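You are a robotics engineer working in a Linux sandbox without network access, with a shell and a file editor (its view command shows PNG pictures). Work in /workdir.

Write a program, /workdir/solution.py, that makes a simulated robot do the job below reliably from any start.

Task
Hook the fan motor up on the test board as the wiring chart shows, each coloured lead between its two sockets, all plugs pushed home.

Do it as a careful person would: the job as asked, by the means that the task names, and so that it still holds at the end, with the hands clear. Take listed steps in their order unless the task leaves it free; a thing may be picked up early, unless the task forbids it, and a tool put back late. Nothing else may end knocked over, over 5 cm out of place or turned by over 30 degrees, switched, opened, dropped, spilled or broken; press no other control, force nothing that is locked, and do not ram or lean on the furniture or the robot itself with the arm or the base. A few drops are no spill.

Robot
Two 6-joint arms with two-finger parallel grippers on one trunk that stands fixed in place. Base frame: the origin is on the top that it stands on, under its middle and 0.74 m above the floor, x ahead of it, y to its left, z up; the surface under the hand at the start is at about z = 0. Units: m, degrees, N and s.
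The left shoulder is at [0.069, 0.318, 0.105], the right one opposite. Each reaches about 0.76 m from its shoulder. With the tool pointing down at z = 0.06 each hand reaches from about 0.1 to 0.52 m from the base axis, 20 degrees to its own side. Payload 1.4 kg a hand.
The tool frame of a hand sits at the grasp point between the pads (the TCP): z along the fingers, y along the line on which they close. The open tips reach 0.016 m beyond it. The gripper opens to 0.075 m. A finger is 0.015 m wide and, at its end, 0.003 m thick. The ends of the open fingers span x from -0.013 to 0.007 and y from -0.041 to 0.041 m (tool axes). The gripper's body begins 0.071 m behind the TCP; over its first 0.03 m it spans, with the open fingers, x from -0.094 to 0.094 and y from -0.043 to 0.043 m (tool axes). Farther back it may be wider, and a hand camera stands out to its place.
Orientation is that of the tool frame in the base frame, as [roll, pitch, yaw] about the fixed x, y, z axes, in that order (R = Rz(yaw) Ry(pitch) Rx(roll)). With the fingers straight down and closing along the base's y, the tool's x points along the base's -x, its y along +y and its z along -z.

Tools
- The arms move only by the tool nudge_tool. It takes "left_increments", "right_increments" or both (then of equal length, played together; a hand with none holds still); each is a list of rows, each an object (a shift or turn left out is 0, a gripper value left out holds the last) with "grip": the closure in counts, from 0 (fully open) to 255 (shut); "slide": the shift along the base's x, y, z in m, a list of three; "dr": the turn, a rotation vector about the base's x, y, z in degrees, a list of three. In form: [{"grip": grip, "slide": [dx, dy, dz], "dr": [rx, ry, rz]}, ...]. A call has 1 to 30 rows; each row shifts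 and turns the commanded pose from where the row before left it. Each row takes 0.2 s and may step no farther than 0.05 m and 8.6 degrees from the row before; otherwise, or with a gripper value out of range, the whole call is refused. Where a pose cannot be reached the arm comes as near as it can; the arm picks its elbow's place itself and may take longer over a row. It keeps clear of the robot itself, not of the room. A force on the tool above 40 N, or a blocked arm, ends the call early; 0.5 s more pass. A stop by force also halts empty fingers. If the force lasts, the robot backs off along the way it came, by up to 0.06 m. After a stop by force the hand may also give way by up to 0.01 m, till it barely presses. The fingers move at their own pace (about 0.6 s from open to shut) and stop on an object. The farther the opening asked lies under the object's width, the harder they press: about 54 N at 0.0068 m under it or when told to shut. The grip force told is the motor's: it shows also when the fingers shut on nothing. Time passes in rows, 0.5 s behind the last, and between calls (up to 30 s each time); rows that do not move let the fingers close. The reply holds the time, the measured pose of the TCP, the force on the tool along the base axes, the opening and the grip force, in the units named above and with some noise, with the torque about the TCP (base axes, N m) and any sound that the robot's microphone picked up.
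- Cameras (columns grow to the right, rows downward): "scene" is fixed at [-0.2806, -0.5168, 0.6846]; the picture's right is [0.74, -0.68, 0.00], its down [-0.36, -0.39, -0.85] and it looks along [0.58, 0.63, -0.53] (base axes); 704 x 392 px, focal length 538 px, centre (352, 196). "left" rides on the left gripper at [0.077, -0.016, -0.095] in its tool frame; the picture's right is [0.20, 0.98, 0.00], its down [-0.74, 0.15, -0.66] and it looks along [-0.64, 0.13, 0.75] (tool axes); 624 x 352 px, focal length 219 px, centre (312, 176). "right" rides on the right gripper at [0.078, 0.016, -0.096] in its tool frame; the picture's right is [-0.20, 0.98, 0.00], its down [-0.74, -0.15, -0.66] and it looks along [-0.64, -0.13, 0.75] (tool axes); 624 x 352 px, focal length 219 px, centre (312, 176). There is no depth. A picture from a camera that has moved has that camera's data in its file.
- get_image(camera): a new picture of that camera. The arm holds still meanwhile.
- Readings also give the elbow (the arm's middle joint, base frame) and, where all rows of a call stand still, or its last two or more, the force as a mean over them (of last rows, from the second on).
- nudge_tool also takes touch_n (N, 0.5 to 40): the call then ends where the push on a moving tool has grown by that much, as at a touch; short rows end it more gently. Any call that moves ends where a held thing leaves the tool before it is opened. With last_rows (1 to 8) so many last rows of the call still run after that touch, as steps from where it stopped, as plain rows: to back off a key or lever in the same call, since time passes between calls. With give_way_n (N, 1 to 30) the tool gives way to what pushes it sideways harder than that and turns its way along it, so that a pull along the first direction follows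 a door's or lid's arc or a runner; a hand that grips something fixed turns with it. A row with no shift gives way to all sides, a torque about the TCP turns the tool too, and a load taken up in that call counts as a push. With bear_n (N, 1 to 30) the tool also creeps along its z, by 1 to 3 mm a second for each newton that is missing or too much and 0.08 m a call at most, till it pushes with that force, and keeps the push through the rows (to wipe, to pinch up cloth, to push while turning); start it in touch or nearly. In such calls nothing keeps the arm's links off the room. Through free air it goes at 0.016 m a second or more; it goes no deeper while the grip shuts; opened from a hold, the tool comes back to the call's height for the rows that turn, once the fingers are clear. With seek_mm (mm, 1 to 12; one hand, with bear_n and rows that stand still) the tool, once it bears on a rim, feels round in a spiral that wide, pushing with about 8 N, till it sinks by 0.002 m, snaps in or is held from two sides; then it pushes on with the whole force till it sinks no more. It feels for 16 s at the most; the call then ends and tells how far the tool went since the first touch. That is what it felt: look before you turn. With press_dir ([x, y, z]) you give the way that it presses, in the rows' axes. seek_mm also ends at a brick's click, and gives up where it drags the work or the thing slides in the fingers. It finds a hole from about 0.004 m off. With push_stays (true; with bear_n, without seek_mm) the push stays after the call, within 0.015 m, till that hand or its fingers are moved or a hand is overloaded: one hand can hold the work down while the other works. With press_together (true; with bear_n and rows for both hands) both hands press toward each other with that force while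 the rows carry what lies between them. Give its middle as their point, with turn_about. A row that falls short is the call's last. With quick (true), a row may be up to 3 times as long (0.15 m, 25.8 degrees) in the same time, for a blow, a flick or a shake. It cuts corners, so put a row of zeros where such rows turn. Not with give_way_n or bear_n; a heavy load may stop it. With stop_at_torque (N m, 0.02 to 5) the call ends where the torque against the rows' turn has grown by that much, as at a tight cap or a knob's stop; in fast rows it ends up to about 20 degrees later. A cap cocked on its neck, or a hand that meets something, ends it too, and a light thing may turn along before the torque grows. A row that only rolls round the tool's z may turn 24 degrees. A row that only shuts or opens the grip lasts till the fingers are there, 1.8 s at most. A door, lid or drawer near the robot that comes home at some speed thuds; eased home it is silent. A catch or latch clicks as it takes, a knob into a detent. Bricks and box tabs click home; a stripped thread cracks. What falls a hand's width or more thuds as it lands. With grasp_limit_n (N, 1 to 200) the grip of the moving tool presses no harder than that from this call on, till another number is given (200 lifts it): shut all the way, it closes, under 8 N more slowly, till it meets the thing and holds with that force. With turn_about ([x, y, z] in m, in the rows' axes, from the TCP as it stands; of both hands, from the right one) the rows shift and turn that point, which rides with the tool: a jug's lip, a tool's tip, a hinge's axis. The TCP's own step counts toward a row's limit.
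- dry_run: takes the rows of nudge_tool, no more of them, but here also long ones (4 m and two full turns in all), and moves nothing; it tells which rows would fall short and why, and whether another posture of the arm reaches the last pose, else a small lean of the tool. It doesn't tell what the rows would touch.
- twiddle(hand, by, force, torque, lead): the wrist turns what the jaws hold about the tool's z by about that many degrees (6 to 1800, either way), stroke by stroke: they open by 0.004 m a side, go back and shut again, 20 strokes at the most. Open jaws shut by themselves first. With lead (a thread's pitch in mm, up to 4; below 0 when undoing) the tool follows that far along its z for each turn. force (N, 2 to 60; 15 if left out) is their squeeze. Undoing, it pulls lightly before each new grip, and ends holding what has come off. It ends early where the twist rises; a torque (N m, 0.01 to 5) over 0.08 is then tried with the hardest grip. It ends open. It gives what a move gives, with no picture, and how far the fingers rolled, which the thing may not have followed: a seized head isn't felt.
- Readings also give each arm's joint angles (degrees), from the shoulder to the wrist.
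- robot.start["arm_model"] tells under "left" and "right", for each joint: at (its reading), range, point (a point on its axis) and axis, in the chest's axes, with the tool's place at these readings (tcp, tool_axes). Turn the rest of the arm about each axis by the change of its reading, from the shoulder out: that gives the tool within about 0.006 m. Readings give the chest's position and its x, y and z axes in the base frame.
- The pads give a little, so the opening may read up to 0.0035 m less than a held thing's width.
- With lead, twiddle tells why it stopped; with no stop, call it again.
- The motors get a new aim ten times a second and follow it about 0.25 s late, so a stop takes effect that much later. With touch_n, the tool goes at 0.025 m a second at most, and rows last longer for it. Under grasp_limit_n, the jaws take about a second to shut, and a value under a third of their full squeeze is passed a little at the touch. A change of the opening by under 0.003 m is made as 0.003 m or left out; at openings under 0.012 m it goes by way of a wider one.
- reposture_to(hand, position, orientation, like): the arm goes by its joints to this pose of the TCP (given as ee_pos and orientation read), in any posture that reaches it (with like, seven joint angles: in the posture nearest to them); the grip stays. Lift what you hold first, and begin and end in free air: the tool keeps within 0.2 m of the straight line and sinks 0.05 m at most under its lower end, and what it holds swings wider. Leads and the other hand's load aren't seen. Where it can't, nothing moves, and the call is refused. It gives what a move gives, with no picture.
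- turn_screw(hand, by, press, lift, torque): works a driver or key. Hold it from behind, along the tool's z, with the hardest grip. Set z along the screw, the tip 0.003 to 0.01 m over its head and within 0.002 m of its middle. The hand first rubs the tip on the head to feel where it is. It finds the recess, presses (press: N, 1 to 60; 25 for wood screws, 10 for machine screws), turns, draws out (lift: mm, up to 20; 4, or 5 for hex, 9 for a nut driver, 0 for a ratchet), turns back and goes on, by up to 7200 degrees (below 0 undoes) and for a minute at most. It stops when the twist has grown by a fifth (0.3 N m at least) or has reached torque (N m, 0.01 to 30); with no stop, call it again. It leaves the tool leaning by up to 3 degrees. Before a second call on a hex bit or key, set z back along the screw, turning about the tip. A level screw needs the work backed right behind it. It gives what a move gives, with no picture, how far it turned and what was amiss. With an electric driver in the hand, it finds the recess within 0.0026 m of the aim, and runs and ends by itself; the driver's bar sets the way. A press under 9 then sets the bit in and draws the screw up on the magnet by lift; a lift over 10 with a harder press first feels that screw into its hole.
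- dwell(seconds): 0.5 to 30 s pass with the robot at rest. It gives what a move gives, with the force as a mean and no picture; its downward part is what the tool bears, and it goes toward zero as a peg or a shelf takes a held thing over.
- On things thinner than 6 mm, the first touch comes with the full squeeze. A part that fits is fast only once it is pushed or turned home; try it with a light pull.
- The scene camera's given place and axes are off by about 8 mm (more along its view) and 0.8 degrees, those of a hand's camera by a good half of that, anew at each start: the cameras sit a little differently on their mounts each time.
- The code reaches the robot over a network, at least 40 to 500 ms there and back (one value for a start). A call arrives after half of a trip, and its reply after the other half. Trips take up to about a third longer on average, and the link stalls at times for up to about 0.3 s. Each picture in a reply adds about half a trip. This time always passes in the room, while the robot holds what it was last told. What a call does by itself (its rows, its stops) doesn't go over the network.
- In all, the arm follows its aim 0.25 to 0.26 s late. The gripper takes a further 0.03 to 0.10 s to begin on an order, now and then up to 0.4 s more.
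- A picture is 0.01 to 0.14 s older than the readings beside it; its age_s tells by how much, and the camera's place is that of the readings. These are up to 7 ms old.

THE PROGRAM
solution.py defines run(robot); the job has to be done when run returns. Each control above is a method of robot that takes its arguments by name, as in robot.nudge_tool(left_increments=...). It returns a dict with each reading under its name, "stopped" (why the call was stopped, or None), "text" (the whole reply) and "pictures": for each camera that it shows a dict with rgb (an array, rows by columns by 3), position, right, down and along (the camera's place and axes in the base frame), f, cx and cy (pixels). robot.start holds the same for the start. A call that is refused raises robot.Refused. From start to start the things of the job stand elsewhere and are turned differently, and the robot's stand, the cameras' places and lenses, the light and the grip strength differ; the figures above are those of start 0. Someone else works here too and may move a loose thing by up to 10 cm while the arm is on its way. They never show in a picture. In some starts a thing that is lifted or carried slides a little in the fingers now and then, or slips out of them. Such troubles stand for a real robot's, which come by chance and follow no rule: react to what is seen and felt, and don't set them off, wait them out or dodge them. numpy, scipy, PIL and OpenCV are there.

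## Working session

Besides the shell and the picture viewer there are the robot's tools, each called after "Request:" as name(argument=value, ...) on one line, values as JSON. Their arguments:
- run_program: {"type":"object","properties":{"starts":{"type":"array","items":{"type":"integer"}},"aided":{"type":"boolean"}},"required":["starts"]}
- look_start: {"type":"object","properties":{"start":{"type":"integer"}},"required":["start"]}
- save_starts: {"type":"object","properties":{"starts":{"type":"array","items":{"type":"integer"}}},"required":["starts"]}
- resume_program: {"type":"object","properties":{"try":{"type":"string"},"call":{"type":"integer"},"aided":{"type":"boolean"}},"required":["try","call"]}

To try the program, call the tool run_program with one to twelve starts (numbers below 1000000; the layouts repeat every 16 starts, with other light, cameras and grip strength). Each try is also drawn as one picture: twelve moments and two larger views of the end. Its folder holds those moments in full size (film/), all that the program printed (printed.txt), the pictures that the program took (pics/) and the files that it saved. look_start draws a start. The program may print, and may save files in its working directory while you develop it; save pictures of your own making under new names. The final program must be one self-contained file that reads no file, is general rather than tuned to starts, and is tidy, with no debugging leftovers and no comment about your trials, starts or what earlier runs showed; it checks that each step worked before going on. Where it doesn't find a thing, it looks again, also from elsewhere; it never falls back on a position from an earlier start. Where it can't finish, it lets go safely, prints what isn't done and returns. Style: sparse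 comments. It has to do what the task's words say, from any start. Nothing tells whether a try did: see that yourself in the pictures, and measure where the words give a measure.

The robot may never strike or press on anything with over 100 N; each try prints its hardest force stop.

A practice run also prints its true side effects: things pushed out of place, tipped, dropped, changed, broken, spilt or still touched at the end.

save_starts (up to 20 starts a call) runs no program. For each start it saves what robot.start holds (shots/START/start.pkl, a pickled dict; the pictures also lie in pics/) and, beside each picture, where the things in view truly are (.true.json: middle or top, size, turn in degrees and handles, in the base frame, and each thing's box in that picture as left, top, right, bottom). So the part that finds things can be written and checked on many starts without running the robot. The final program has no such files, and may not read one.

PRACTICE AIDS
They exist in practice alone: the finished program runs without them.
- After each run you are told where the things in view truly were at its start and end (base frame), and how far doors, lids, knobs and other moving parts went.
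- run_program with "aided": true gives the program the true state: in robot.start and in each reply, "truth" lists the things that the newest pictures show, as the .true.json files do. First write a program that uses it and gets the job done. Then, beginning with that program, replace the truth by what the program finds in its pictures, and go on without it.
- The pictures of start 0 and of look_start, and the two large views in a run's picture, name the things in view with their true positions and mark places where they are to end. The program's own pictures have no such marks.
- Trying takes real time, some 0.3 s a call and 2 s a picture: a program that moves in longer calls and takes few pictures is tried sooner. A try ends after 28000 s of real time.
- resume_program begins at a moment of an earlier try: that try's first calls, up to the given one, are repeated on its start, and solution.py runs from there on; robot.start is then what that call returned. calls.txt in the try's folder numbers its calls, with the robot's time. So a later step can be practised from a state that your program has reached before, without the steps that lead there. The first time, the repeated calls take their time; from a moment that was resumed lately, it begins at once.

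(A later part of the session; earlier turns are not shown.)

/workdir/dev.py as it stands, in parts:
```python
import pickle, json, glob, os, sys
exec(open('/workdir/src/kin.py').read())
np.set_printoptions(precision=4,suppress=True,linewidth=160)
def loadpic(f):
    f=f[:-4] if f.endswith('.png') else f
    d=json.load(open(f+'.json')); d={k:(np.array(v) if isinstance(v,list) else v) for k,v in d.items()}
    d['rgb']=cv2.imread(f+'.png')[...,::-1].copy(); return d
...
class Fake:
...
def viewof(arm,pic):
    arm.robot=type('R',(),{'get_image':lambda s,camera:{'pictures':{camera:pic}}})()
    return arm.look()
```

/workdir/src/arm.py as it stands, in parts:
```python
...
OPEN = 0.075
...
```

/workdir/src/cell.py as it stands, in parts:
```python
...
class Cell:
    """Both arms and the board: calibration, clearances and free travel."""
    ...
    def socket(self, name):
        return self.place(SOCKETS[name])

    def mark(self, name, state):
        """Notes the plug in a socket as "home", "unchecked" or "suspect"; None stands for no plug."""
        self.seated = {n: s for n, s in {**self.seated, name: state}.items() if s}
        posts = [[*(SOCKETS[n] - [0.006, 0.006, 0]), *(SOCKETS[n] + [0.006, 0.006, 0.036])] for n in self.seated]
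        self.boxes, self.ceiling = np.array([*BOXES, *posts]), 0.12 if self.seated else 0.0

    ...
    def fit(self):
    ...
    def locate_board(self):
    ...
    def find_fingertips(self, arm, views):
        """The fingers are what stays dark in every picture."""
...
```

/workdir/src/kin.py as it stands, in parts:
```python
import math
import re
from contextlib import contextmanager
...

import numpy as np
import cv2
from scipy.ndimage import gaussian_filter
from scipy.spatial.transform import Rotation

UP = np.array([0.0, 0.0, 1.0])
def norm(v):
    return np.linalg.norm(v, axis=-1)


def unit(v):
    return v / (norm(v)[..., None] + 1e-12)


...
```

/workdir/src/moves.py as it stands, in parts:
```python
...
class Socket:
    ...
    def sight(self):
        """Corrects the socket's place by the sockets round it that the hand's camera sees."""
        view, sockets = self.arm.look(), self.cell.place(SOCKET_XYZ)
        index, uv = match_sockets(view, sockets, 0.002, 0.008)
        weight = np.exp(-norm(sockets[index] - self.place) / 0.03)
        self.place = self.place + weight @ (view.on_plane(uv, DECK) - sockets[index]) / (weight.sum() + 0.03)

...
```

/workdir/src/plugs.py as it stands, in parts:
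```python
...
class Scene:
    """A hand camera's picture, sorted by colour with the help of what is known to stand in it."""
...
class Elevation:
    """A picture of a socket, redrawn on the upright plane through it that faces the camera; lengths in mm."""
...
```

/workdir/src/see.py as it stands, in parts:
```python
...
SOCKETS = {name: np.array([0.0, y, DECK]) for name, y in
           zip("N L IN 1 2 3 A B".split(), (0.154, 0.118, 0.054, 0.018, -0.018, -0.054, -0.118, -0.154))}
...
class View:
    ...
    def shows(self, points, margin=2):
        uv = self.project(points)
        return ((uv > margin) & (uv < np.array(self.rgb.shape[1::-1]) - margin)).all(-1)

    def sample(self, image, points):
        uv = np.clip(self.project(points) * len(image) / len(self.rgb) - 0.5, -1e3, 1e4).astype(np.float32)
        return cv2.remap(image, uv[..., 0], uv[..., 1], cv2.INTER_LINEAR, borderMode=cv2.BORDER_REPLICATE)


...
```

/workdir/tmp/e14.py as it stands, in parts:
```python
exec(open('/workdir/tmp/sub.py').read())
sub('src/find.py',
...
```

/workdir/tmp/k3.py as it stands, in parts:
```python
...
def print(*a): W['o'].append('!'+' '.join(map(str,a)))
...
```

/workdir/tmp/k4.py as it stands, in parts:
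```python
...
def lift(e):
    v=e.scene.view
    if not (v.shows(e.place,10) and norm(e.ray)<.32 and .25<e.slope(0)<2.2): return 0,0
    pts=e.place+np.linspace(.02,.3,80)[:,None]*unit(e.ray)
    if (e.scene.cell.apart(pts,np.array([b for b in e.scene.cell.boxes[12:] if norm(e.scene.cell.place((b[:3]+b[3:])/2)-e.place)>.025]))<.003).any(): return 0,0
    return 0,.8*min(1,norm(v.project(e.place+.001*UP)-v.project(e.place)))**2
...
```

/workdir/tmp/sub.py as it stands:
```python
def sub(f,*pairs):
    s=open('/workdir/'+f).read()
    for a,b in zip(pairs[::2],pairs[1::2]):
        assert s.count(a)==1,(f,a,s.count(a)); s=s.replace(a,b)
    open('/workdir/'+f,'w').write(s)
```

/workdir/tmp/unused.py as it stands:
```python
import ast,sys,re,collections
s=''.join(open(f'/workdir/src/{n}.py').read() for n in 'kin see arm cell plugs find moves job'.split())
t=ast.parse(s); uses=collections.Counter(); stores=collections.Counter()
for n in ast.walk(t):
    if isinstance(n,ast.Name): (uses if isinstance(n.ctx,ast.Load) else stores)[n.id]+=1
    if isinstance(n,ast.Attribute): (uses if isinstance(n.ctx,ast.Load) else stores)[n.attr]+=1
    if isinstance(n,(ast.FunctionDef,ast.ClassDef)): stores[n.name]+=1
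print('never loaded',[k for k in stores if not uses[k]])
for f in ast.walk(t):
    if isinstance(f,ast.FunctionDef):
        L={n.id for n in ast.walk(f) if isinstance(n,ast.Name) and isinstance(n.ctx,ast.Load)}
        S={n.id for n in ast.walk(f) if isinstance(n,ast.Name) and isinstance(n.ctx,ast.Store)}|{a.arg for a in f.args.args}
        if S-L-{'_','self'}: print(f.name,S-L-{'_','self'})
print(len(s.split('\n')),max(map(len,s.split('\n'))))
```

```bash
cd /workdir; python3 - <<'E'
exec(open('/workdir/tmp/sub.py').read())
sub('src/kin.py','import math\nimport re','"""Hooks the fan motor up on the test board: seven patch leads, each between the two sockets on the chart."""\nimport math\nimport re','import numpy as np\nimport cv2\n','import cv2\nimport numpy as np\n')
E
cat > fin.sh <<'E'
cd /workdir/src; cat kin.py see.py arm.py cell.py plugs.py find.py moves.py job.py > ../solution.py; cd ..; python3 -m py_compile solution.py
E
sh fin.sh; rm -r old/src_v12; cp -r src old/src_v12; cp solution.py old/final_v12.py; python3 tmp/unused.py; grep -n -i -E "open\(|pickle|truth|trial|debug|TODO" solution.py
```

```text
never loaded ['_']
survey {'row'}
1926 136
```

Request:
run_program(starts=[224,225,227,228,230,231,232,233,234,236,237,238])

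```text
start 224: the program ran to its end; ended at 1925 s after 702 calls; force stops 0; side effects: none; picture: runs/037_start224/film.png
truly, at the start (base frame, m): brown patch lead middle [0.314, 0.638, 0.003]; brown banana plug middle [0.318, 0.522, 0.007], turned 7.0 degrees; brown banana plug middle [0.355, 0.53, 0.007], turned -161.0 degrees; blue patch lead middle [0.19, -0.098, 0.003]; blue banana plug middle [0.162, 0.014, 0.007], turned -172.0 degrees; blue banana plug middle [0.2, 0.017, 0.007], turned 3.0 degrees; white patch lead middle [0.501, 0.595, 0.003]; white banana plug middle [0.507, 0.48, 0.007], turned 8.0 degrees; white banana plug middle [0.544, 0.488, 0.007], turned -160.0 degrees; yellow patch lead middle [0.539, -0.155, 0.003]; yellow banana plug middle [0.456, -0.075, 0.007], turned -143.0 degrees; yellow banana plug middle [0.487, -0.052, 0.007], turned 35.0 degrees; red patch lead middle [0.154, 0.573, 0.003]; red banana plug middle [0.204, 0.469, 0.007], turned 35.0 degrees; red banana plug middle [0.236, 0.491, 0.007], turned -144.0 degrees; black patch lead middle [0.441, 0.638, 0.003]
truly, at the end (base frame, m): brown patch lead middle [0.351, 0.314, 0.087]; brown banana plug middle [0.297, 0.28, 0.057], turned 41.0 degrees; brown banana plug middle [0.297, 0.344, 0.057], turned -19.0 degrees; blue patch lead middle [0.376, 0.326, 0.084]; blue banana plug middle [0.415, 0.31, 0.057], turned -23.0 degrees; blue banana plug middle [0.297, 0.38, 0.057], turned -129.0 degrees; white patch lead middle [0.356, 0.288, 0.061]; white banana plug middle [0.297, 0.244, 0.057], turned 78.0 degrees; white banana plug middle [0.415, 0.274, 0.057], turned 7.0 degrees; yellow patch lead middle [0.376, 0.175, 0.104]; yellow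 banana plug middle [0.415, 0.238, 0.057], turned 104.0 degrees; yellow banana plug middle [0.297, 0.208, 0.057], turned 142.0 degrees; red patch lead middle [0.378, 0.13, 0.093]; red banana plug middle [0.415, 0.202, 0.057], turned 66.0 degrees; red banana plug middle [0.297, 0.172, 0.057], turned -55.0 degrees; black patch lead middle [0.337, 0.124, 0.081]
the blue plug did not get into socket COM
the fingers did not shut on a plug
all seven leads are plugged in

start 225: the program ran to its end; ended at 1649 s after 632 calls; force stops 1, the hardest at 59 N; side effects: none; picture: runs/037_start225/film.png
truly, at the start (base frame, m): brown patch lead middle [0.301, 0.533, 0.003]; brown banana plug middle [0.27, 0.421, 0.007], turned -11.0 degrees; brown banana plug middle [0.307, 0.417, 0.007], turned -179.0 degrees; blue patch lead middle [0.227, -0.202, 0.003]; blue banana plug middle [0.193, -0.092, 0.007], turned -166.0 degrees; blue banana plug middle [0.23, -0.087, 0.007], turned 6.0 degrees; white patch lead middle [0.502, 0.548, 0.003]; white banana plug middle [0.477, 0.435, 0.007], turned -8.0 degrees; white banana plug middle [0.515, 0.433, 0.007], turned -175.0 degrees; yellow patch lead middle [0.469, -0.184, 0.003]; yellow banana plug middle [0.383, -0.107, 0.007], turned -140.0 degrees; yellow banana plug middle [0.413, -0.083, 0.007], turned 38.0 degrees; red patch lead middle [0.151, 0.521, 0.003]; red banana plug middle [0.187, 0.411, 0.007], turned 27.0 degrees; red banana plug middle [0.22, 0.428, 0.007], turned -151.0 degrees; black patch lead middle [0.4, 0.535, 0.003]
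truly, at the end (base frame, m): brown patch lead middle [0.273, 0.277, 0.072]; brown banana plug middle [0.247, 0.23, 0.057], turned 62.0 degrees; brown banana plug middle [0.247, 0.294, 0.057], turned -27.0 degrees; blue patch lead middle [0.343, 0.311, 0.067]; blue banana plug middle [0.247, 0.33, 0.057], turned -107.0 degrees; blue banana plug middle [0.365, 0.26, 0.057], turned -153.0 degrees; white patch lead middle [0.304, 0.168, 0.151]; white banana plug middle [0.247, 0.194, 0.057], turned 61.0 degrees; yellow patch lead middle [0.342, 0.12, 0.1]; yellow banana plug middle [0.247, 0.158, 0.057], turned 172.0 degrees; yellow banana plug middle [0.365, 0.188, 0.057], turned -139.0 degrees; red patch lead middle [0.335, 0.084, 0.104]; red banana plug middle [0.247, 0.122, 0.057], turned 38.0 degrees; red banana plug middle [0.365, 0.152, 0.057], turned -110.0 degrees; black patch lead middle [0.327, 0.087, 0.089]; black banana plug middle [0.365, 0.116, 0.057], turned 50.0 degrees
the left arm stopped: stopped in row 14 (left hand): the force on the tool passed its limit at 59 N (the readings are from after the stop); the commanded pose is now the measured one
all seven leads are plugged in

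start 227: the program ran to its end; ended at 1845 s after 722 calls; force stops 0; side effects: none; picture: runs/037_start227/film.png
truly, at the start (base frame, m): brown patch lead middle [0.347, 0.178, 0.003]; brown banana plug middle [0.324, 0.065, 0.007], turned -7.0 degrees; brown banana plug middle [0.362, 0.064, 0.007], turned -174.0 degrees; blue patch lead middle [0.189, -0.56, 0.003]; blue banana plug middle [0.182, -0.445, 0.007], turned -179.0 degrees; blue banana plug middle [0.22, -0.449, 0.007], turned -8.0 degrees; white patch lead middle [0.517, 0.215, 0.004]; white banana plug middle [0.531, 0.1, 0.006], turned -172.0 degrees; white banana plug middle [0.564, 0.111, 0.007], turned -164.0 degrees; yellow patch lead middle [0.439, -0.578, 0.003]; yellow banana plug middle [0.432, -0.463, 0.007], turned 175.0 degrees; yellow banana plug middle [0.47, -0.467, 0.007], turned -7.0 degrees; red patch lead middle [0.239, 0.14, 0.003]; red banana plug middle [0.178, 0.042, 0.007], turned -23.0 degrees; red banana plug middle [0.213, 0.027, 0.007], turned 159.0 degrees; black patch lead middle [0.463, 0.204, 0.004]
truly, at the end (base frame, m): brown patch lead middle [0.36, -0.092, 0.109]; brown banana plug middle [0.297, -0.12, 0.057], turned -45.0 degrees; brown banana plug middle [0.297, -0.056, 0.057], turned 7.0 degrees; blue patch lead middle [0.376, -0.039, 0.073]; blue banana plug middle [0.415, -0.09, 0.057], turned -22.0 degrees; blue banana plug middle [0.297, -0.02, 0.057], turned -120.0 degrees; white patch lead middle [0.359, -0.092, 0.063]; white banana plug middle [0.297, -0.156, 0.057], turned 58.0 degrees; white banana plug middle [0.415, -0.126, 0.057], turned -161.0 degrees; yellow patch lead middle [0.378, -0.187, 0.071];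 yellow banana plug middle [0.297, -0.192, 0.057], turned 107.0 degrees; yellow banana plug middle [0.415, -0.162, 0.057], turned -94.0 degrees; red patch lead middle [0.354, -0.169, 0.067]; red banana plug middle [0.297, -0.228, 0.057], turned -53.0 degrees; red banana plug middle [0.415, -0.198, 0.057], turned -155.0 degrees; black patch lead middle [0.355, -0.214, 0.094]
the red plug did not get into socket HI
all seven leads are plugged in

start 228: the program ran to its end; ended at 1473 s after 579 calls; force stops 0; side effects: none; picture: runs/037_start228/film.png
truly, at the start (base frame, m): brown patch lead middle [0.347, 0.301, 0.003]; brown banana plug middle [0.32, 0.189, 0.007], turned -9.0 degrees; brown banana plug middle [0.358, 0.186, 0.007], turned -177.0 degrees; blue patch lead middle [0.29, -0.457, 0.003]; blue banana plug middle [0.291, -0.341, 0.007], turned 7.0 degrees; white patch lead middle [0.558, 0.3, 0.003]; white banana plug middle [0.55, 0.184, 0.007], turned 1.0 degrees; white banana plug middle [0.588, 0.188, 0.007], turned -167.0 degrees; yellow patch lead middle [0.509, -0.432, 0.003]; yellow banana plug middle [0.458, -0.328, 0.007], turned -163.0 degrees; yellow banana plug middle [0.495, -0.317, 0.007], turned 15.0 degrees; red patch lead middle [0.229, 0.257, 0.003]; red banana plug middle [0.168, 0.159, 0.007], turned -23.0 degrees; red banana plug middle [0.203, 0.145, 0.007], turned 158.0 degrees; black patch lead middle [0.447, 0.326, 0.003]; black banana plug middle [0.398, 0.221, 0.007], turned -20.0 degrees
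truly, at the end (base frame, m): brown patch lead middle [0.361, 0.017, 0.106]; brown banana plug middle [0.297, -0.02, 0.057], turned -32.0 degrees; blue patch lead middle [0.371, 0.076, 0.066]; blue banana plug middle [0.415, 0.01, 0.057], turned -25.0 degrees; white patch lead middle [0.379, -0.053, 0.081]; white banana plug middle [0.297, -0.056, 0.057], turned -90.0 degrees; white banana plug middle [0.415, -0.026, 0.057], turned -97.0 degrees; yellow patch lead middle [0.352, -0.026, 0.089]; yellow banana plug middle [0.297, -0.092, 0.057], turned -121.0 degrees; yellow banana plug middle [0.415, -0.062, 0.057], turned 151.0 degrees; red patch lead middle [0.357, -0.142, 0.074]; red banana plug middle [0.415, -0.098, 0.057], turned 45.0 degrees; red banana plug middle [0.297, -0.128, 0.057], turned -110.0 degrees; black patch lead middle [0.328, -0.118, 0.112]; black banana plug middle [0.415, -0.134, 0.057], turned 68.0 degrees; black banana plug middle [0.297, -0.192, 0.057], turned -136.0 degrees
the right arm stopped: out of reach
all seven leads are plugged in

start 230: the program ran to its end; ended at 1464 s after 541 calls; force stops 0; side effects: none; picture: runs/037_start230/film.png
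truly, at the start (base frame, m): brown patch lead middle [0.33, 0.188, 0.003]; brown banana plug middle [0.313, 0.074, 0.007], turned -4.0 degrees; brown banana plug middle [0.351, 0.074, 0.007], turned -172.0 degrees; blue patch lead middle [0.12, -0.532, 0.003]; blue banana plug middle [0.158, -0.423, 0.007], turned 158.0 degrees; blue banana plug middle [0.191, -0.441, 0.007], turned -30.0 degrees; white patch lead middle [0.492, 0.231, 0.003]; white banana plug middle [0.477, 0.116, 0.007], turned -3.0 degrees; white banana plug middle [0.515, 0.117, 0.007], turned -170.0 degrees; yellow patch lead middle [0.413, -0.59, 0.003]; yellow banana plug middle [0.434, -0.476, 0.007], turned 160.0 degrees; yellow banana plug middle [0.47, -0.489, 0.007], turned -21.0 degrees; red patch lead middle [0.165, 0.184, 0.003]; red banana plug middle [0.157, 0.069, 0.007], turned 5.0 degrees; red banana plug middle [0.195, 0.073, 0.007], turned -174.0 degrees; black patch lead middle [0.431, 0.182, 0.003]
truly, at the end (base frame, m): brown patch lead middle [0.36, -0.089, 0.108]; brown banana plug middle [0.297, -0.12, 0.057], turned -45.0 degrees; brown banana plug middle [0.297, -0.056, 0.057], turned -1.0 degrees; blue patch lead middle [0.369, -0.056, 0.066]; blue banana plug middle [0.415, -0.09, 0.057], turned 34.0 degrees; blue banana plug middle [0.297, -0.02, 0.057], turned -121.0 degrees; white patch lead middle [0.361, -0.095, 0.073]; white banana plug middle [0.297, -0.156, 0.057], turned -105.0 degrees; white banana plug middle [0.415, -0.126, 0.057], turned 133.0 degrees; yellow patch lead middle [0.366, -0.168, 0.058]; yellow banana plug middle [0.297, -0.192, 0.057], turned -109.0 degrees; yellow banana plug middle [0.415, -0.162, 0.057], turned 115.0 degrees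; red patch lead middle [0.366, -0.217, 0.084]; red banana plug middle [0.415, -0.198, 0.057], turned -58.0 degrees; red banana plug middle [0.297, -0.228, 0.057], turned -146.0 degrees; black patch lead middle [0.374, -0.3, 0.067]
the right arm stopped: stopped in row 6 (right hand): the held thing left the tool; the commanded pose is now the measured one
all seven leads are plugged in

start 231: the program ran to its end; ended at 5840 s after 1959 calls; force stops 1, the hardest at 40 N; side effects: none; picture: runs/037_start231/film.png
truly, at the start (base frame, m): brown patch lead middle [0.346, 0.323, 0.003]; brown banana plug middle [0.322, 0.209, 0.007], turned -47.0 degrees; brown banana plug middle [0.36, 0.208, 0.007], turned -4.0 degrees; blue patch lead middle [0.267, -0.507, 0.003]; blue banana plug middle [0.29, -0.394, 0.007], turned -3.0 degrees; white patch lead middle [0.489, 0.306, 0.003]; white banana plug middle [0.491, 0.189, 0.007], turned -174.0 degrees; white banana plug middle [0.521, 0.197, 0.007], turned 6.0 degrees; yellow patch lead middle [0.465, -0.439, 0.003]; yellow banana plug middle [0.455, -0.323, 0.007], turned 175.0 degrees; yellow banana plug middle [0.493, -0.327, 0.007], turned -7.0 degrees; red patch lead middle [0.212, 0.244, 0.003]; red banana plug middle [0.137, 0.155, 0.007], turned -31.0 degrees; red banana plug middle [0.17, 0.136, 0.007], turned 150.0 degrees; black patch lead middle [0.389, 0.296, 0.006]; black banana plug middle [0.398, 0.183, 0.007], turned 11.0 degrees
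truly, at the end (base frame, m): brown patch lead middle [0.284, 0.037, 0.076]; brown banana plug middle [0.297, 0.044, 0.057], turned -89.0 degrees; brown banana plug middle [0.297, -0.02, 0.057], turned -163.0 degrees; blue patch lead middle [0.365, 0.029, 0.076]; blue banana plug middle [0.415, 0.01, 0.057], turned 79.0 degrees; blue banana plug middle [0.297, 0.08, 0.057], turned -147.0 degrees; white patch lead middle [0.362, 0.0, 0.06]; white banana plug middle [0.297, -0.056, 0.057], turned -77.0 degrees; white banana plug middle [0.415, -0.026, 0.057], turned 110.0 degrees; yellow patch lead middle [0.346, -0.02, 0.082]; yellow banana plug middle [0.415, -0.062, 0.057], turned -93.0 degrees; yellow banana plug middle [0.297, -0.092, 0.057], turned -115.0 degrees; red patch lead middle [0.366, -0.083, 0.08]; red banana plug middle [0.415, -0.098, 0.057], turned -28.0 degrees; red banana plug middle [0.297, -0.128, 0.057], turned 69.0 degrees; black patch lead middle [0.367, -0.125, 0.08]
the yellow plug did not get into socket 2
no way to take the yellow plug
the plug did not come upright in the fingers
the plug did not come upright in the fingers
the plug slipped off the pads
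the plug did not come out of socket 2
no loose yellow plug in sight
the plug did not come upright in the fingers
no way to take the red plug
the plug did not come upright in the fingers
the brown plug did not get into socket IN
the left arm stopped: stopped in row 7 (left hand): the force on the tool passed its limit at 40 N (the readings are from after the stop); the commanded pose is now the measured one
something holds the right hand back
no loose brown plug in sight
the fingers did not shut on a plug
something holds the right hand back
something holds the right hand back
the blue plug did not get into socket N
the left arm stopped: stopped in row 14 (left hand): the arm was blocked; the commanded pose is now the measured one
the blue plug did not get into socket N
the blue plug did not get into socket N
the plug has shifted in the fingers
something holds the left hand back
all seven leads are plugged in

start 232: the program ran to its end; ended at 2176 s after 859 calls; force stops 0; side effects: none; picture: runs/037_start232/film.png
truly, at the start (base frame, m): brown patch lead middle [0.34, 0.397, 0.003]; brown banana plug middle [0.315, 0.284, 0.007], turned -8.0 degrees; brown banana plug middle [0.352, 0.282, 0.007], turned -176.0 degrees; blue patch lead middle [0.184, -0.321, 0.003]; blue banana plug middle [0.174, -0.206, 0.007], turned -178.0 degrees; blue banana plug middle [0.212, -0.209, 0.007], turned -6.0 degrees; white patch lead middle [0.502, 0.38, 0.003]; white banana plug middle [0.495, 0.265, 0.007], turned 1.0 degrees; white banana plug middle [0.533, 0.268, 0.007], turned -166.0 degrees; yellow patch lead middle [0.467, -0.339, 0.003]; yellow banana plug middle [0.509, -0.231, 0.007], turned 153.0 degrees; yellow banana plug middle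 [0.542, -0.25, 0.007], turned -32.0 degrees; red patch lead middle [0.192, 0.284, 0.003]; red banana plug middle [0.151, 0.176, 0.007], turned -12.0 degrees; red banana plug middle [0.188, 0.168, 0.007], turned 170.0 degrees; black patch lead middle [0.428, 0.429, 0.003]
truly, at the end (base frame, m): brown patch lead middle [0.36, 0.101, 0.096]; brown banana plug middle [0.297, 0.144, 0.057], turned -127.0 degrees; brown banana plug middle [0.297, 0.08, 0.057], turned -20.0 degrees; blue patch lead middle [0.366, 0.15, 0.074]; blue banana plug middle [0.297, 0.18, 0.057], turned -21.0 degrees; blue banana plug middle [0.415, 0.11, 0.057], turned 48.0 degrees; white patch lead middle [0.352, 0.032, 0.094]; white banana plug middle [0.297, 0.044, 0.057], turned -126.0 degrees; white banana plug middle [0.415, 0.074, 0.057], turned 28.0 degrees; yellow patch lead middle [0.403, 0.002, 0.074]; yellow banana plug middle [0.415, 0.038, 0.057], turned 42.0 degrees; red patch lead middle [0.389, -0.018, 0.077]; red banana plug middle [0.415, 0.002, 0.057], turned -19.0 degrees; black patch lead middle [0.368, -0.088, 0.06]; black banana plug middle [0.415, -0.034, 0.057], turned 34.0 degrees; purple patch lead middle [0.392, -0.122, 0.061]
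the plug did not come upright in the fingers
no loose white plug in sight
the white plug did not get into socket LOW
all seven leads are plugged in

start 233: the program ran to its end; ended at 3451 s after 1281 calls; force stops 0; side effects: none; picture: runs/037_start233/film.png
truly, at the start (base frame, m): brown patch lead middle [0.307, 0.609, 0.003]; brown banana plug middle [0.267, 0.501, 0.007], turned 173.0 degrees; brown banana plug middle [0.304, 0.493, 0.007], turned 173.0 degrees; blue patch lead middle [0.06, -0.09, 0.003]; blue banana plug middle [0.104, 0.016, 0.007], turned 154.0 degrees; blue banana plug middle [0.137, -0.004, 0.007], turned -34.0 degrees; white patch lead middle [0.432, 0.612, 0.003]; white banana plug middle [0.433, 0.497, 0.007], turned 5.0 degrees; white banana plug middle [0.47, 0.503, 0.007], turned -162.0 degrees; yellow patch lead middle [0.446, -0.178, 0.003]; yellow banana plug middle [0.421, -0.065, 0.007], turned -176.0 degrees; yellow banana plug middle [0.459, -0.063, 0.007], turned 2.0 degrees; red patch lead middle [0.186, 0.62, 0.003]; red banana plug middle [0.153, 0.509, 0.007], turned -8.0 degrees; red banana plug middle [0.19, 0.505, 0.007], turned 173.0 degrees; black patch lead middle [0.369, 0.616, 0.003]
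truly, at the end (base frame, m): brown patch lead middle [0.292, 0.304, 0.08]; brown banana plug middle [0.247, 0.28, 0.057], turned 68.0 degrees; brown banana plug middle [0.247, 0.344, 0.057], turned -43.0 degrees; blue patch lead middle [0.3, 0.328, 0.083]; blue banana plug middle [0.365, 0.31, 0.057], turned 45.0 degrees; blue banana plug middle [0.247, 0.38, 0.057], turned -101.0 degrees; white patch lead middle [0.333, 0.307, 0.077]; white banana plug middle [0.247, 0.244, 0.057], turned 61.0 degrees; white banana plug middle [0.365, 0.274, 0.057], turned 0.0 degrees; yellow patch lead middle [0.284, 0.238, 0.077]; yellow banana plug middle [0.365, 0.238, 0.057], turned -176.0 degrees; yellow banana plug middle [0.247, 0.208, 0.057], turned 40.0 degrees; red patch lead middle [0.318, 0.23, 0.082]; red banana plug middle [0.365, 0.202, 0.057], turned 136.0 degrees; red banana plug middle [0.247, 0.172, 0.057], turned -73.0 degrees; black patch lead middle [0.328, 0.104, 0.063]
the left arm stopped: stopped in row 2 (left hand): the held thing left the tool; the commanded pose is now the measured one
the fingers did not shut on a plug
the white plug did not get into socket LOW
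the left arm stopped: stopped in row 4 (left hand): the held thing left the tool; the commanded pose is now the measured one
the white plug did not get into socket LOW
the plug has shifted in the fingers
the plug did not come upright in the fingers
the plug has shifted in the fingers
all seven leads are plugged in

start 234: the program ran to its end; ended at 1860 s after 736 calls; force stops 0; side effects: none; picture: runs/037_start234/film.png
truly, at the start (base frame, m): brown patch lead middle [0.33, 0.421, 0.003]; brown banana plug middle [0.322, 0.305, 0.007], turned 1.0 degrees; brown banana plug middle [0.36, 0.309, 0.007], turned -167.0 degrees; blue patch lead middle [0.19, -0.288, 0.003]; blue banana plug middle [0.156, -0.177, 0.007], turned -166.0 degrees; blue banana plug middle [0.193, -0.172, 0.007], turned 6.0 degrees; white patch lead middle [0.55, 0.424, 0.003]; white banana plug middle [0.49, 0.325, 0.007], turned -26.0 degrees; white banana plug middle [0.526, 0.311, 0.007], turned 166.0 degrees; yellow patch lead middle [0.463, -0.335, 0.003]; yellow banana plug middle [0.409, -0.232, 0.007], turned -161.0 degrees; yellow banana plug middle [0.445, -0.22, 0.007], turned 17.0 degrees; red patch lead middle [0.182, 0.359, 0.003]; red banana plug middle [0.172, 0.244, 0.007], turned 4.0 degrees; red banana plug middle [0.21, 0.247, 0.007], turned -174.0 degrees; black patch lead middle [0.403, 0.439, 0.003]
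truly, at the end (base frame, m): brown patch lead middle [0.359, 0.095, 0.106]; brown banana plug middle [0.297, 0.144, 0.057], turned -105.0 degrees; brown banana plug middle [0.297, 0.08, 0.057], turned 15.0 degrees; blue patch lead middle [0.394, 0.173, 0.068]; blue banana plug middle [0.415, 0.11, 0.057], turned -46.0 degrees; blue banana plug middle [0.297, 0.18, 0.057], turned -128.0 degrees; white patch lead middle [0.365, 0.047, 0.079]; white banana plug middle [0.415, 0.074, 0.057], turned -140.0 degrees; white banana plug middle [0.297, 0.044, 0.057], turned -94.0 degrees; yellow patch lead middle [0.377, -0.033, 0.109]; yellow banana plug middle [0.297, 0.008, 0.057], turned -89.0 degrees; yellow banana plug middle [0.415, 0.038, 0.057], turned 40.0 degrees; red patch lead middle [0.363, -0.073, 0.1]; red banana plug middle [0.415, 0.002, 0.057], turned 166.0 degrees; red banana plug middle [0.297, -0.028, 0.057], turned -69.0 degrees; black patch lead middle [0.354, -0.026, 0.075]
no loose black plug in sight
no loose white plug in sight
no loose white plug in sight
no loose white plug in sight
all seven leads are plugged in

start 236: the program ran to its end; ended at 1805 s after 623 calls; force stops 0; side effects: none; picture: runs/037_start236/film.png
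truly, at the start (base frame, m): brown patch lead middle [0.351, 0.612, 0.003]; brown banana plug middle [0.322, 0.497, 0.007], turned -12.0 degrees; brown banana plug middle [0.361, 0.5, 0.007], turned -2.0 degrees; blue patch lead middle [0.19, -0.089, 0.003]; blue banana plug middle [0.129, 0.01, 0.007], turned -151.0 degrees; blue banana plug middle [0.165, 0.024, 0.007], turned 20.0 degrees; white patch lead middle [0.508, 0.629, 0.003]; white banana plug middle [0.469, 0.52, 0.007], turned -15.0 degrees; white banana plug middle [0.506, 0.513, 0.007], turned 178.0 degrees; yellow patch lead middle [0.498, -0.143, 0.003]; yellow banana plug middle [0.484, -0.028, 0.007], turned 178.0 degrees; yellow banana plug middle [0.522, -0.029, 0.007], turned -3.0 degrees; red patch lead middle [0.133, 0.583, 0.003]; red banana plug middle [0.172, 0.475, 0.007], turned 29.0 degrees; red banana plug middle [0.205, 0.493, 0.007], turned -150.0 degrees; black patch lead middle [0.416, 0.595, 0.003]
truly, at the end (base frame, m): brown patch lead middle [0.36, 0.296, 0.105]; brown banana plug middle [0.297, 0.344, 0.057], turned -116.0 degrees; brown banana plug middle [0.297, 0.28, 0.057], turned 51.0 degrees; blue patch lead middle [0.377, 0.335, 0.084]; blue banana plug middle [0.415, 0.31, 0.057], turned 30.0 degrees; blue banana plug middle [0.297, 0.38, 0.057], turned -127.0 degrees; white patch lead middle [0.388, 0.257, 0.069]; white banana plug middle [0.297, 0.244, 0.057], turned 25.0 degrees; white banana plug middle [0.415, 0.274, 0.057], turned -30.0 degrees; yellow patch lead middle [0.37, 0.162, 0.109]; yellow banana plug middle [0.297, 0.208, 0.057], turned 91.0 degrees; yellow banana plug middle [0.415, 0.238, 0.057], turned -2.0 degrees; red patch lead middle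 [0.382, 0.221, 0.081]; red banana plug middle [0.415, 0.202, 0.057], turned 75.0 degrees; red banana plug middle [0.297, 0.172, 0.057], turned -45.0 degrees; black patch lead middle [0.373, 0.102, 0.067]
all seven leads are plugged in

start 237: the program ran to its end; ended at 2298 s after 786 calls; force stops 0; side effects: none; picture: runs/037_start237/film.png
truly, at the start (base frame, m): brown patch lead middle [0.347, 0.639, 0.003]; brown banana plug middle [0.321, 0.526, 0.007], turned -8.0 degrees; brown banana plug middle [0.359, 0.524, 0.007], turned -176.0 degrees; blue patch lead middle [0.145, -0.094, 0.003]; blue banana plug middle [0.197, 0.009, 0.007], turned 150.0 degrees; blue banana plug middle [0.228, -0.014, 0.007], turned -38.0 degrees; white patch lead middle [0.508, 0.622, 0.003]; white banana plug middle [0.501, 0.506, 0.007], turned 1.0 degrees; white banana plug middle [0.539, 0.51, 0.007], turned -166.0 degrees; yellow patch lead middle [0.395, -0.177, 0.003]; yellow banana plug middle [0.41, -0.066, 0.007], turned 159.0 degrees; yellow banana plug middle [0.448, -0.07, 0.007], turned -20.0 degrees; red patch lead middle [0.171, 0.535, 0.003]; red banana plug middle [0.166, 0.42, 0.007], turned 6.0 degrees; red banana plug middle [0.204, 0.424, 0.007], turned -172.0 degrees; black patch lead middle [0.434, 0.601, 0.003]
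truly, at the end (base frame, m): brown patch lead middle [0.332, 0.329, 0.074]; brown banana plug middle [0.297, 0.28, 0.057], turned 79.0 degrees; brown banana plug middle [0.297, 0.344, 0.057], turned -19.0 degrees; blue patch lead middle [0.349, 0.351, 0.076]; blue banana plug middle [0.297, 0.38, 0.057], turned -84.0 degrees; blue banana plug middle [0.415, 0.31, 0.057], turned 162.0 degrees; white patch lead middle [0.36, 0.284, 0.066]; white banana plug middle [0.415, 0.274, 0.057], turned 3.0 degrees; yellow patch lead middle [0.322, 0.187, 0.092]; red patch lead middle [0.37, 0.128, 0.086]; black patch lead middle [0.385, 0.09, 0.073]; purple patch lead middle [0.346, 0.132, 0.066]
the plug did not come upright in the fingers
no loose red plug in sight
the blue plug did not get into socket N
the plug did not come upright in the fingers
all seven leads are plugged in

start 238: the program ran to its end; ended at 1646 s after 596 calls; force stops 0; side effects: none; picture: runs/037_start238/film.png
truly, at the start (base frame, m): brown patch lead middle [0.317, 0.341, 0.003]; brown banana plug middle [0.317, 0.225, 0.007], turned 4.0 degrees; brown banana plug middle [0.354, 0.231, 0.007], turned -163.0 degrees; blue patch lead middle [0.217, -0.473, 0.003]; blue banana plug middle [0.201, -0.359, 0.007], turned -175.0 degrees; blue banana plug middle [0.239, -0.36, 0.007], turned -3.0 degrees; white patch lead middle [0.52, 0.313, 0.003]; white banana plug middle [0.511, 0.197, 0.007], turned 0.0 degrees; white banana plug middle [0.549, 0.2, 0.007], turned -168.0 degrees; yellow patch lead middle [0.494, -0.455, 0.003]; yellow banana plug middle [0.483, -0.34, 0.007], turned 176.0 degrees; yellow banana plug middle [0.521, -0.343, 0.007], turned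 -5.0 degrees; red patch lead middle [0.204, 0.326, 0.003]; red banana plug middle [0.236, 0.214, 0.007], turned 25.0 degrees; red banana plug middle [0.27, 0.231, 0.007], turned -154.0 degrees; black patch lead middle [0.387, 0.331, 0.003]
truly, at the end (base frame, m): brown patch lead middle [0.354, 0.033, 0.09]; brown banana plug middle [0.297, 0.044, 0.057], turned 29.0 degrees; brown banana plug middle [0.297, -0.02, 0.057], turned 72.0 degrees; blue patch lead middle [0.379, 0.073, 0.064]; blue banana plug middle [0.415, 0.01, 0.057], turned -14.0 degrees; blue banana plug middle [0.297, 0.08, 0.057], turned -110.0 degrees; white patch lead middle [0.383, -0.059, 0.077]; white banana plug middle [0.297, -0.056, 0.057], turned -91.0 degrees; white banana plug middle [0.415, -0.026, 0.057], turned -98.0 degrees; yellow patch lead middle [0.364, -0.114, 0.077]; yellow banana plug middle [0.297, -0.092, 0.057], turned -137.0 degrees; yellow banana plug middle [0.415, -0.062, 0.057], turned -44.0 degrees; red patch lead middle [0.329, -0.089, 0.106]; red banana plug middle [0.415, -0.098, 0.057], turned 37.0 degrees; black patch lead middle [0.398, -0.136, 0.075]; black banana plug middle [0.297, -0.192, 0.057], turned -30.0 degrees
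the plug did not come upright in the fingers
the fingers did not shut on a plug
all seven leads are plugged in
```

```bash
cd /workdir; ls runs/037_start225; ls runs/037_start225/pics | tail -4; head -3 runs/037_start225/calls.txt | cut -c1-250; grep -n -i -B3 -A3 "stop" runs/037_start225/calls.txt | cut -c1-220 | head -20; cat runs/037_start225/pics/$(ls runs/037_start225/pics | grep json | tail -1) | head -30 | tr -d '\n' | cut -c1-600; cat tmp/pics.py
```

```text
calls.txt
film
film.png
pics
printed.txt
solution.py
689_right.json
689_right.png
692_right.json
692_right.png
1 3.6 s nudge_tool
2 10.2 s nudge_tool
3 10.3 s get_image
{"position": [0.4561, -0.0597, 0.2103], "right": [-0.9806, -0.1021, -0.1675], "down": [-0.1856, 0.2058, 0.9608], "along": [-0.0636, 0.9732, -0.2208], "f": 219.2, "cx": 312.0, "cy": 176.0, "age_s": 0.042}
import glob,pickle,functools
def rdir(r): return r if r.startswith('/') else f'/workdir/runs/{r.replace("_","_start") if "start" not in r else r.split("/")[-1]}'
@functools.lru_cache(None)
def picfiles(r):
    V=pickle.load(open(rdir(r)+'/views.pkl','rb')); F=sorted(glob.glob(rdir(r)+'/pics/*.png'),key=lambda f:int(f.split('/')[-1].split('_')[0]))
    return dict(zip(V,F[len(F)-len(V):]))
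```

View /workdir/runs/037_start231/film.png

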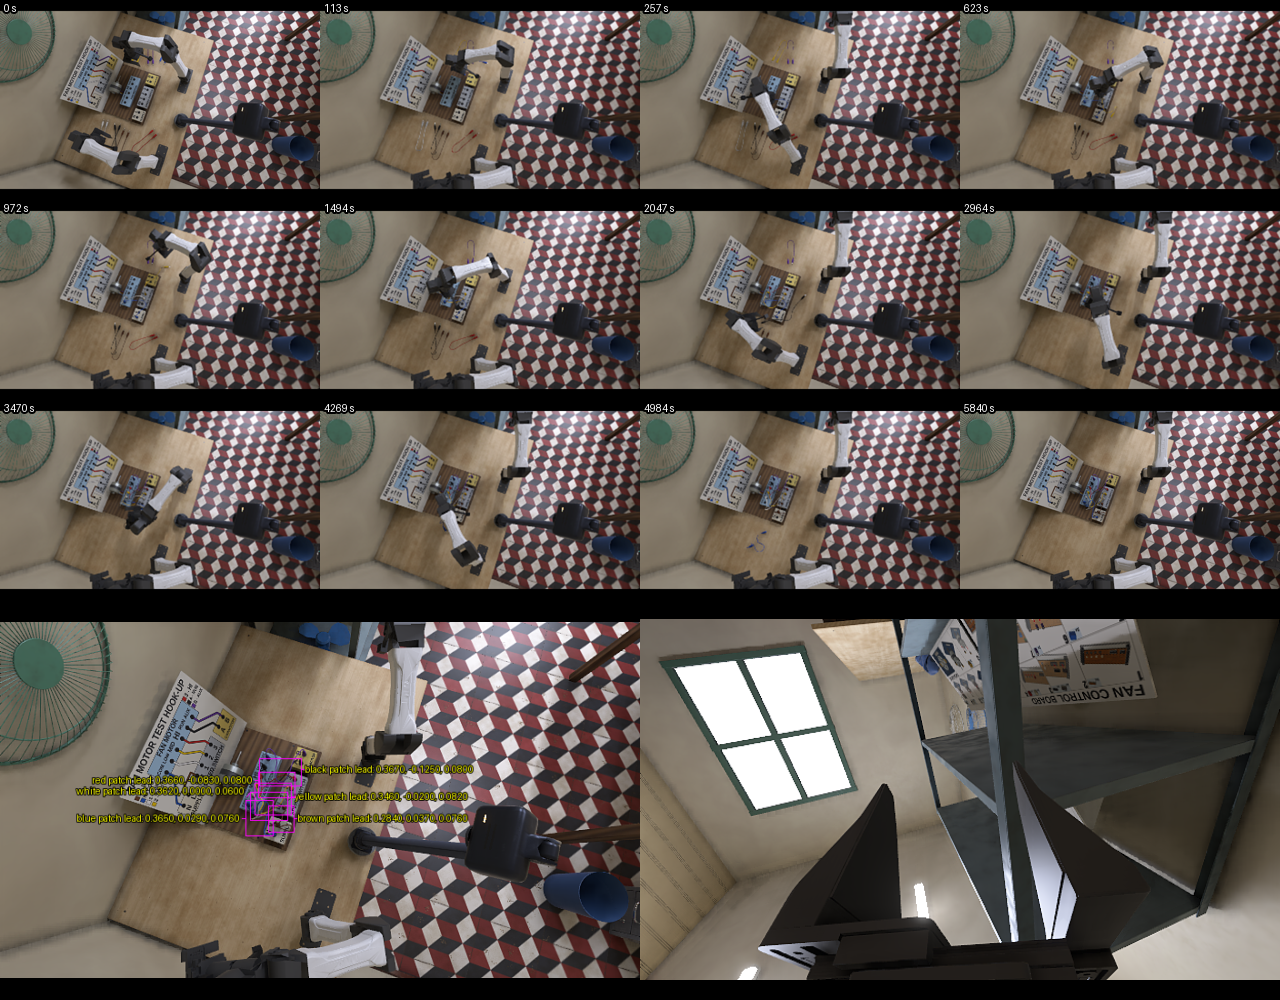

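Request:
save_starts(starts=[224,225,227,228,230,231,232,233,234,236,237,238])

```text
shots/224: start.pkl, pics/000_scene.true.json, pics/000_right.true.json, pics/000_left.true.json
shots/225: start.pkl, pics/000_scene.true.json, pics/000_right.true.json, pics/000_left.true.json
shots/227: start.pkl, pics/000_scene.true.json, pics/000_right.true.json, pics/000_left.true.json
shots/228: start.pkl, pics/000_scene.true.json, pics/000_right.true.json, pics/000_left.true.json
shots/230: start.pkl, pics/000_scene.true.json, pics/000_right.true.json, pics/000_left.true.json
shots/231: start.pkl, pics/000_scene.true.json, pics/000_right.true.json, pics/000_left.true.json
shots/232: start.pkl, pics/000_scene.true.json, pics/000_right.true.json, pics/000_left.true.json
shots/233: start.pkl, pics/000_scene.true.json, pics/000_right.true.json, pics/000_left.true.json
shots/234: start.pkl, pics/000_scene.true.json, pics/000_right.true.json, pics/000_left.true.json
shots/236: start.pkl, pics/000_scene.true.json, pics/000_right.true.json, pics/000_left.true.json
shots/237: start.pkl, pics/000_scene.true.json, pics/000_right.true.json, pics/000_left.true.json
shots/238: start.pkl, pics/000_scene.true.json, pics/000_right.true.json, pics/000_left.true.json
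```

```bash
cd /workdir; cat dev.py | head -30; ls runs/037_start225/pics | grep png | sort -n | head -24 | tr '\n' ' '; grep -n -v -E "nudge_tool$|get_image$" runs/037_start225/calls.txt | head; grep -c get_image runs/037_start225/calls.txt; ls runs/037_start225/pics/*.png | wc -l
```

```text
import pickle, json, glob, os, sys
exec(open('/workdir/src/kin.py').read())
np.set_printoptions(precision=4,suppress=True,linewidth=160)
def loadpic(f):
    f=f[:-4] if f.endswith('.png') else f
    d=json.load(open(f+'.json')); d={k:(np.array(v) if isinstance(v,list) else v) for k,v in d.items()}
    d['rgb']=cv2.imread(f+'.png')[...,::-1].copy(); return d
def proj(p,X):
    d=np.asarray(X)-p['position']; z=d@p['along']
    return np.stack([p['cx']+p['f']*(d@p['right'])/z,p['cy']+p['f']*(d@p['down'])/z],-1)
def rect(p,z,x0,x1,y0,y1,res):
    xs=np.arange(x1,x0,-res); ys=np.arange(y1,y0,-res)
    X=np.stack(np.broadcast_arrays(xs[:,None],ys[None,:],z),-1)
    uv=(proj(p,X)-0.5).astype(np.float32)
    uv[(X-p['position'])@p['along']<0.01]=-10
    return cv2.remap(p['rgb'],uv[...,0],uv[...,1],cv2.INTER_CUBIC)
def save(f,im): cv2.imwrite(f,np.ascontiguousarray(im[...,::-1]))
def grid(ims,cols):
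    ims=list(ims)
    while len(ims)%cols: ims.append(ims[0]*0)
    return np.vstack([np.hstack(ims[i:i+cols]) for i in range(0,len(ims),cols)])
def loadsrc(*names):
    for n in names: exec(open(f'/workdir/src/{n}.py').read(),globals())
class Fake:
    Refused=Exception
    def __init__(s,log): s.start=log[0][2]; s.log=log
def viewof(arm,pic):
    arm.robot=type('R',(),{'get_image':lambda s,camera:{'pictures':{camera:pic}}})()
    return arm.look()
000_left.png 000_right.png 000_scene.png 004_left.png 006_left.png 009_left.png 011_left.png 014_left.png 016_left.png 019_left.png 021_left.png 025_right.png 028_right.png 030_right.png 033_right.png 035_right.png 037_right.png 040_right.png 043_right.png 045_right.png 049_left.png 053_left.png 057_left.png 061_right.png 496:496 1304.1 s dwell
497:497 1305.0 s reposture_to
583:583 1521.6 s dwell
584:584 1522.5 s reposture_to
100
103
```

```bash
cd /workdir; export OMP_NUM_THREADS=1; cat > tmp/ver.py <<'E'
# ver.py RUN starts... : rebuilds the calibration of a run of the final file, crops every socket from the last pictures -> keep/ver_RUN_N.pkl
import sys; exec(open('/workdir/tmp/load.py').read())
def rebuild(run,n):
    st=pickle.load(open(f'/workdir/shots/{n}/start.pkl','rb')); cell=Cell(Fake([(0,0,st)])); cell.locate_board()
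    d=f'/workdir/runs/{run}_start{n}'; F=sorted(glob.glob(d+'/pics/*.png'),key=lambda f:int(f.split('/')[-1].split('_')[0]))[3:]
    calls=[int(l.split()[0]) for l in open(d+'/calls.txt') if 'get_image' in l]
    for arm in cell.arms:
        views=[]
        for f in [f for f in F if arm.side in f][:8]:
            q0=arm.q; v=viewof(arm,loadpic(f)); arm.play=np.sign(v.q[0]-q0[0]); v=viewof(arm,loadpic(f)); views.append(v); cell.sight(arm,v,rough=len(arm.sightings)<4)
        cell.find_fingertips(arm,views); cell.fit(); arm.play=0.
    return cell,F,calls
def crop(v,P,Wd,n,up=.012):
    d=unit(P+up*UP-v.position); x=unit(np.cross(d,UP)); y=np.cross(d,x); t=np.linspace(-Wd,Wd,n)
    return (255*(v.sample(v.rgb,P+up*UP+t[None,:,None]*x+t[:,None,None]*y)/255)**.7).astype(np.uint8).copy()
if __name__=='__main__' and len(sys.argv)>2:
  for n in sys.argv[2:]:
    cell,F,calls=rebuild(sys.argv[1],n)
    for name in SOCKETS: cell.mark(name,'home')
    k=len(F)-1
    def high(f):
        arm=cell.arms['right' in f]; return viewof(arm,loadpic(f)).tool[0][2]
    while len(F)-k<20 and calls[k]-calls[k-1]<=6: k-=1
    best={name:[] for name in SOCKETS}
    for f in F[k:]:
        arm=cell.arms['right' in f]; arm.opening=OPEN; arm.twin.q=arm.twin.home; v=viewof(arm,loadpic(f)); sc=Scene(cell,arm,v)
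        for name in SOCKETS:
            l,w=Elevation(sc,name).lift(); P=cell.socket(name)
            if v.shows(P,10): best[name].append((w+.001/norm(P-v.position),l,crop(v,P,.028,110)))
    out={name:sorted(b,key=lambda x:-x[0])[:4] for name,b in best.items()}
    pickle.dump(out,open(f'/workdir/keep/ver_{sys.argv[1]}_{n}.pkl','wb'))
    print(n,len(F)-k,'views',' '.join('%s:%.1f/%.1f'%(a,1000*b[0][1],b[0][0]) for a,b in out.items() if b[0][0]<.5 or b[0][1]>.001))
E
cat > tmp/vs.py <<'E'
import sys,pickle,numpy as np,cv2
rows=[]
for n in sys.argv[2:]:
    o=pickle.load(open(f'/workdir/keep/ver_{sys.argv[1]}_{n}.pkl','rb')); ims=[]
    for name,b in o.items():
        im=b[0][2].copy(); cv2.putText(im,(n+' ' if name=='N' else '')+name,(2,11),0,.4,(0,255,0),1); ims.append(im)
    rows.append(np.hstack(ims))
cv2.imwrite('/workdir/tmp/a.png',np.vstack(rows)[...,::-1])
E
python3 tmp/ver.py 037 224 225 227 228 230 231 & python3 tmp/ver.py 037 232 233 234 236 237 238 > tmp/o2.txt; wait; cat tmp/o2.txt; python3 tmp/vs.py 037 224 225 227 228 230 231 232 233 234 236 237 238
```

```text
224 11 views LOW:0.8/0.4
225 18 views RUN:0.2/0.3 AUX:0.5/0.4
227 12 views L:1.0/0.4 AUX:0.5/0.4
228 12 views 
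230 8 views 
231 20 views COM:0.5/0.5
232 20 views 
233 17 views L:1.0/0.4 LOW:0.0/0.4
234 9 views MID:1.2/1.0
236 10 views 
237 11 views IN:-0.2/0.5
238 20 views 
```

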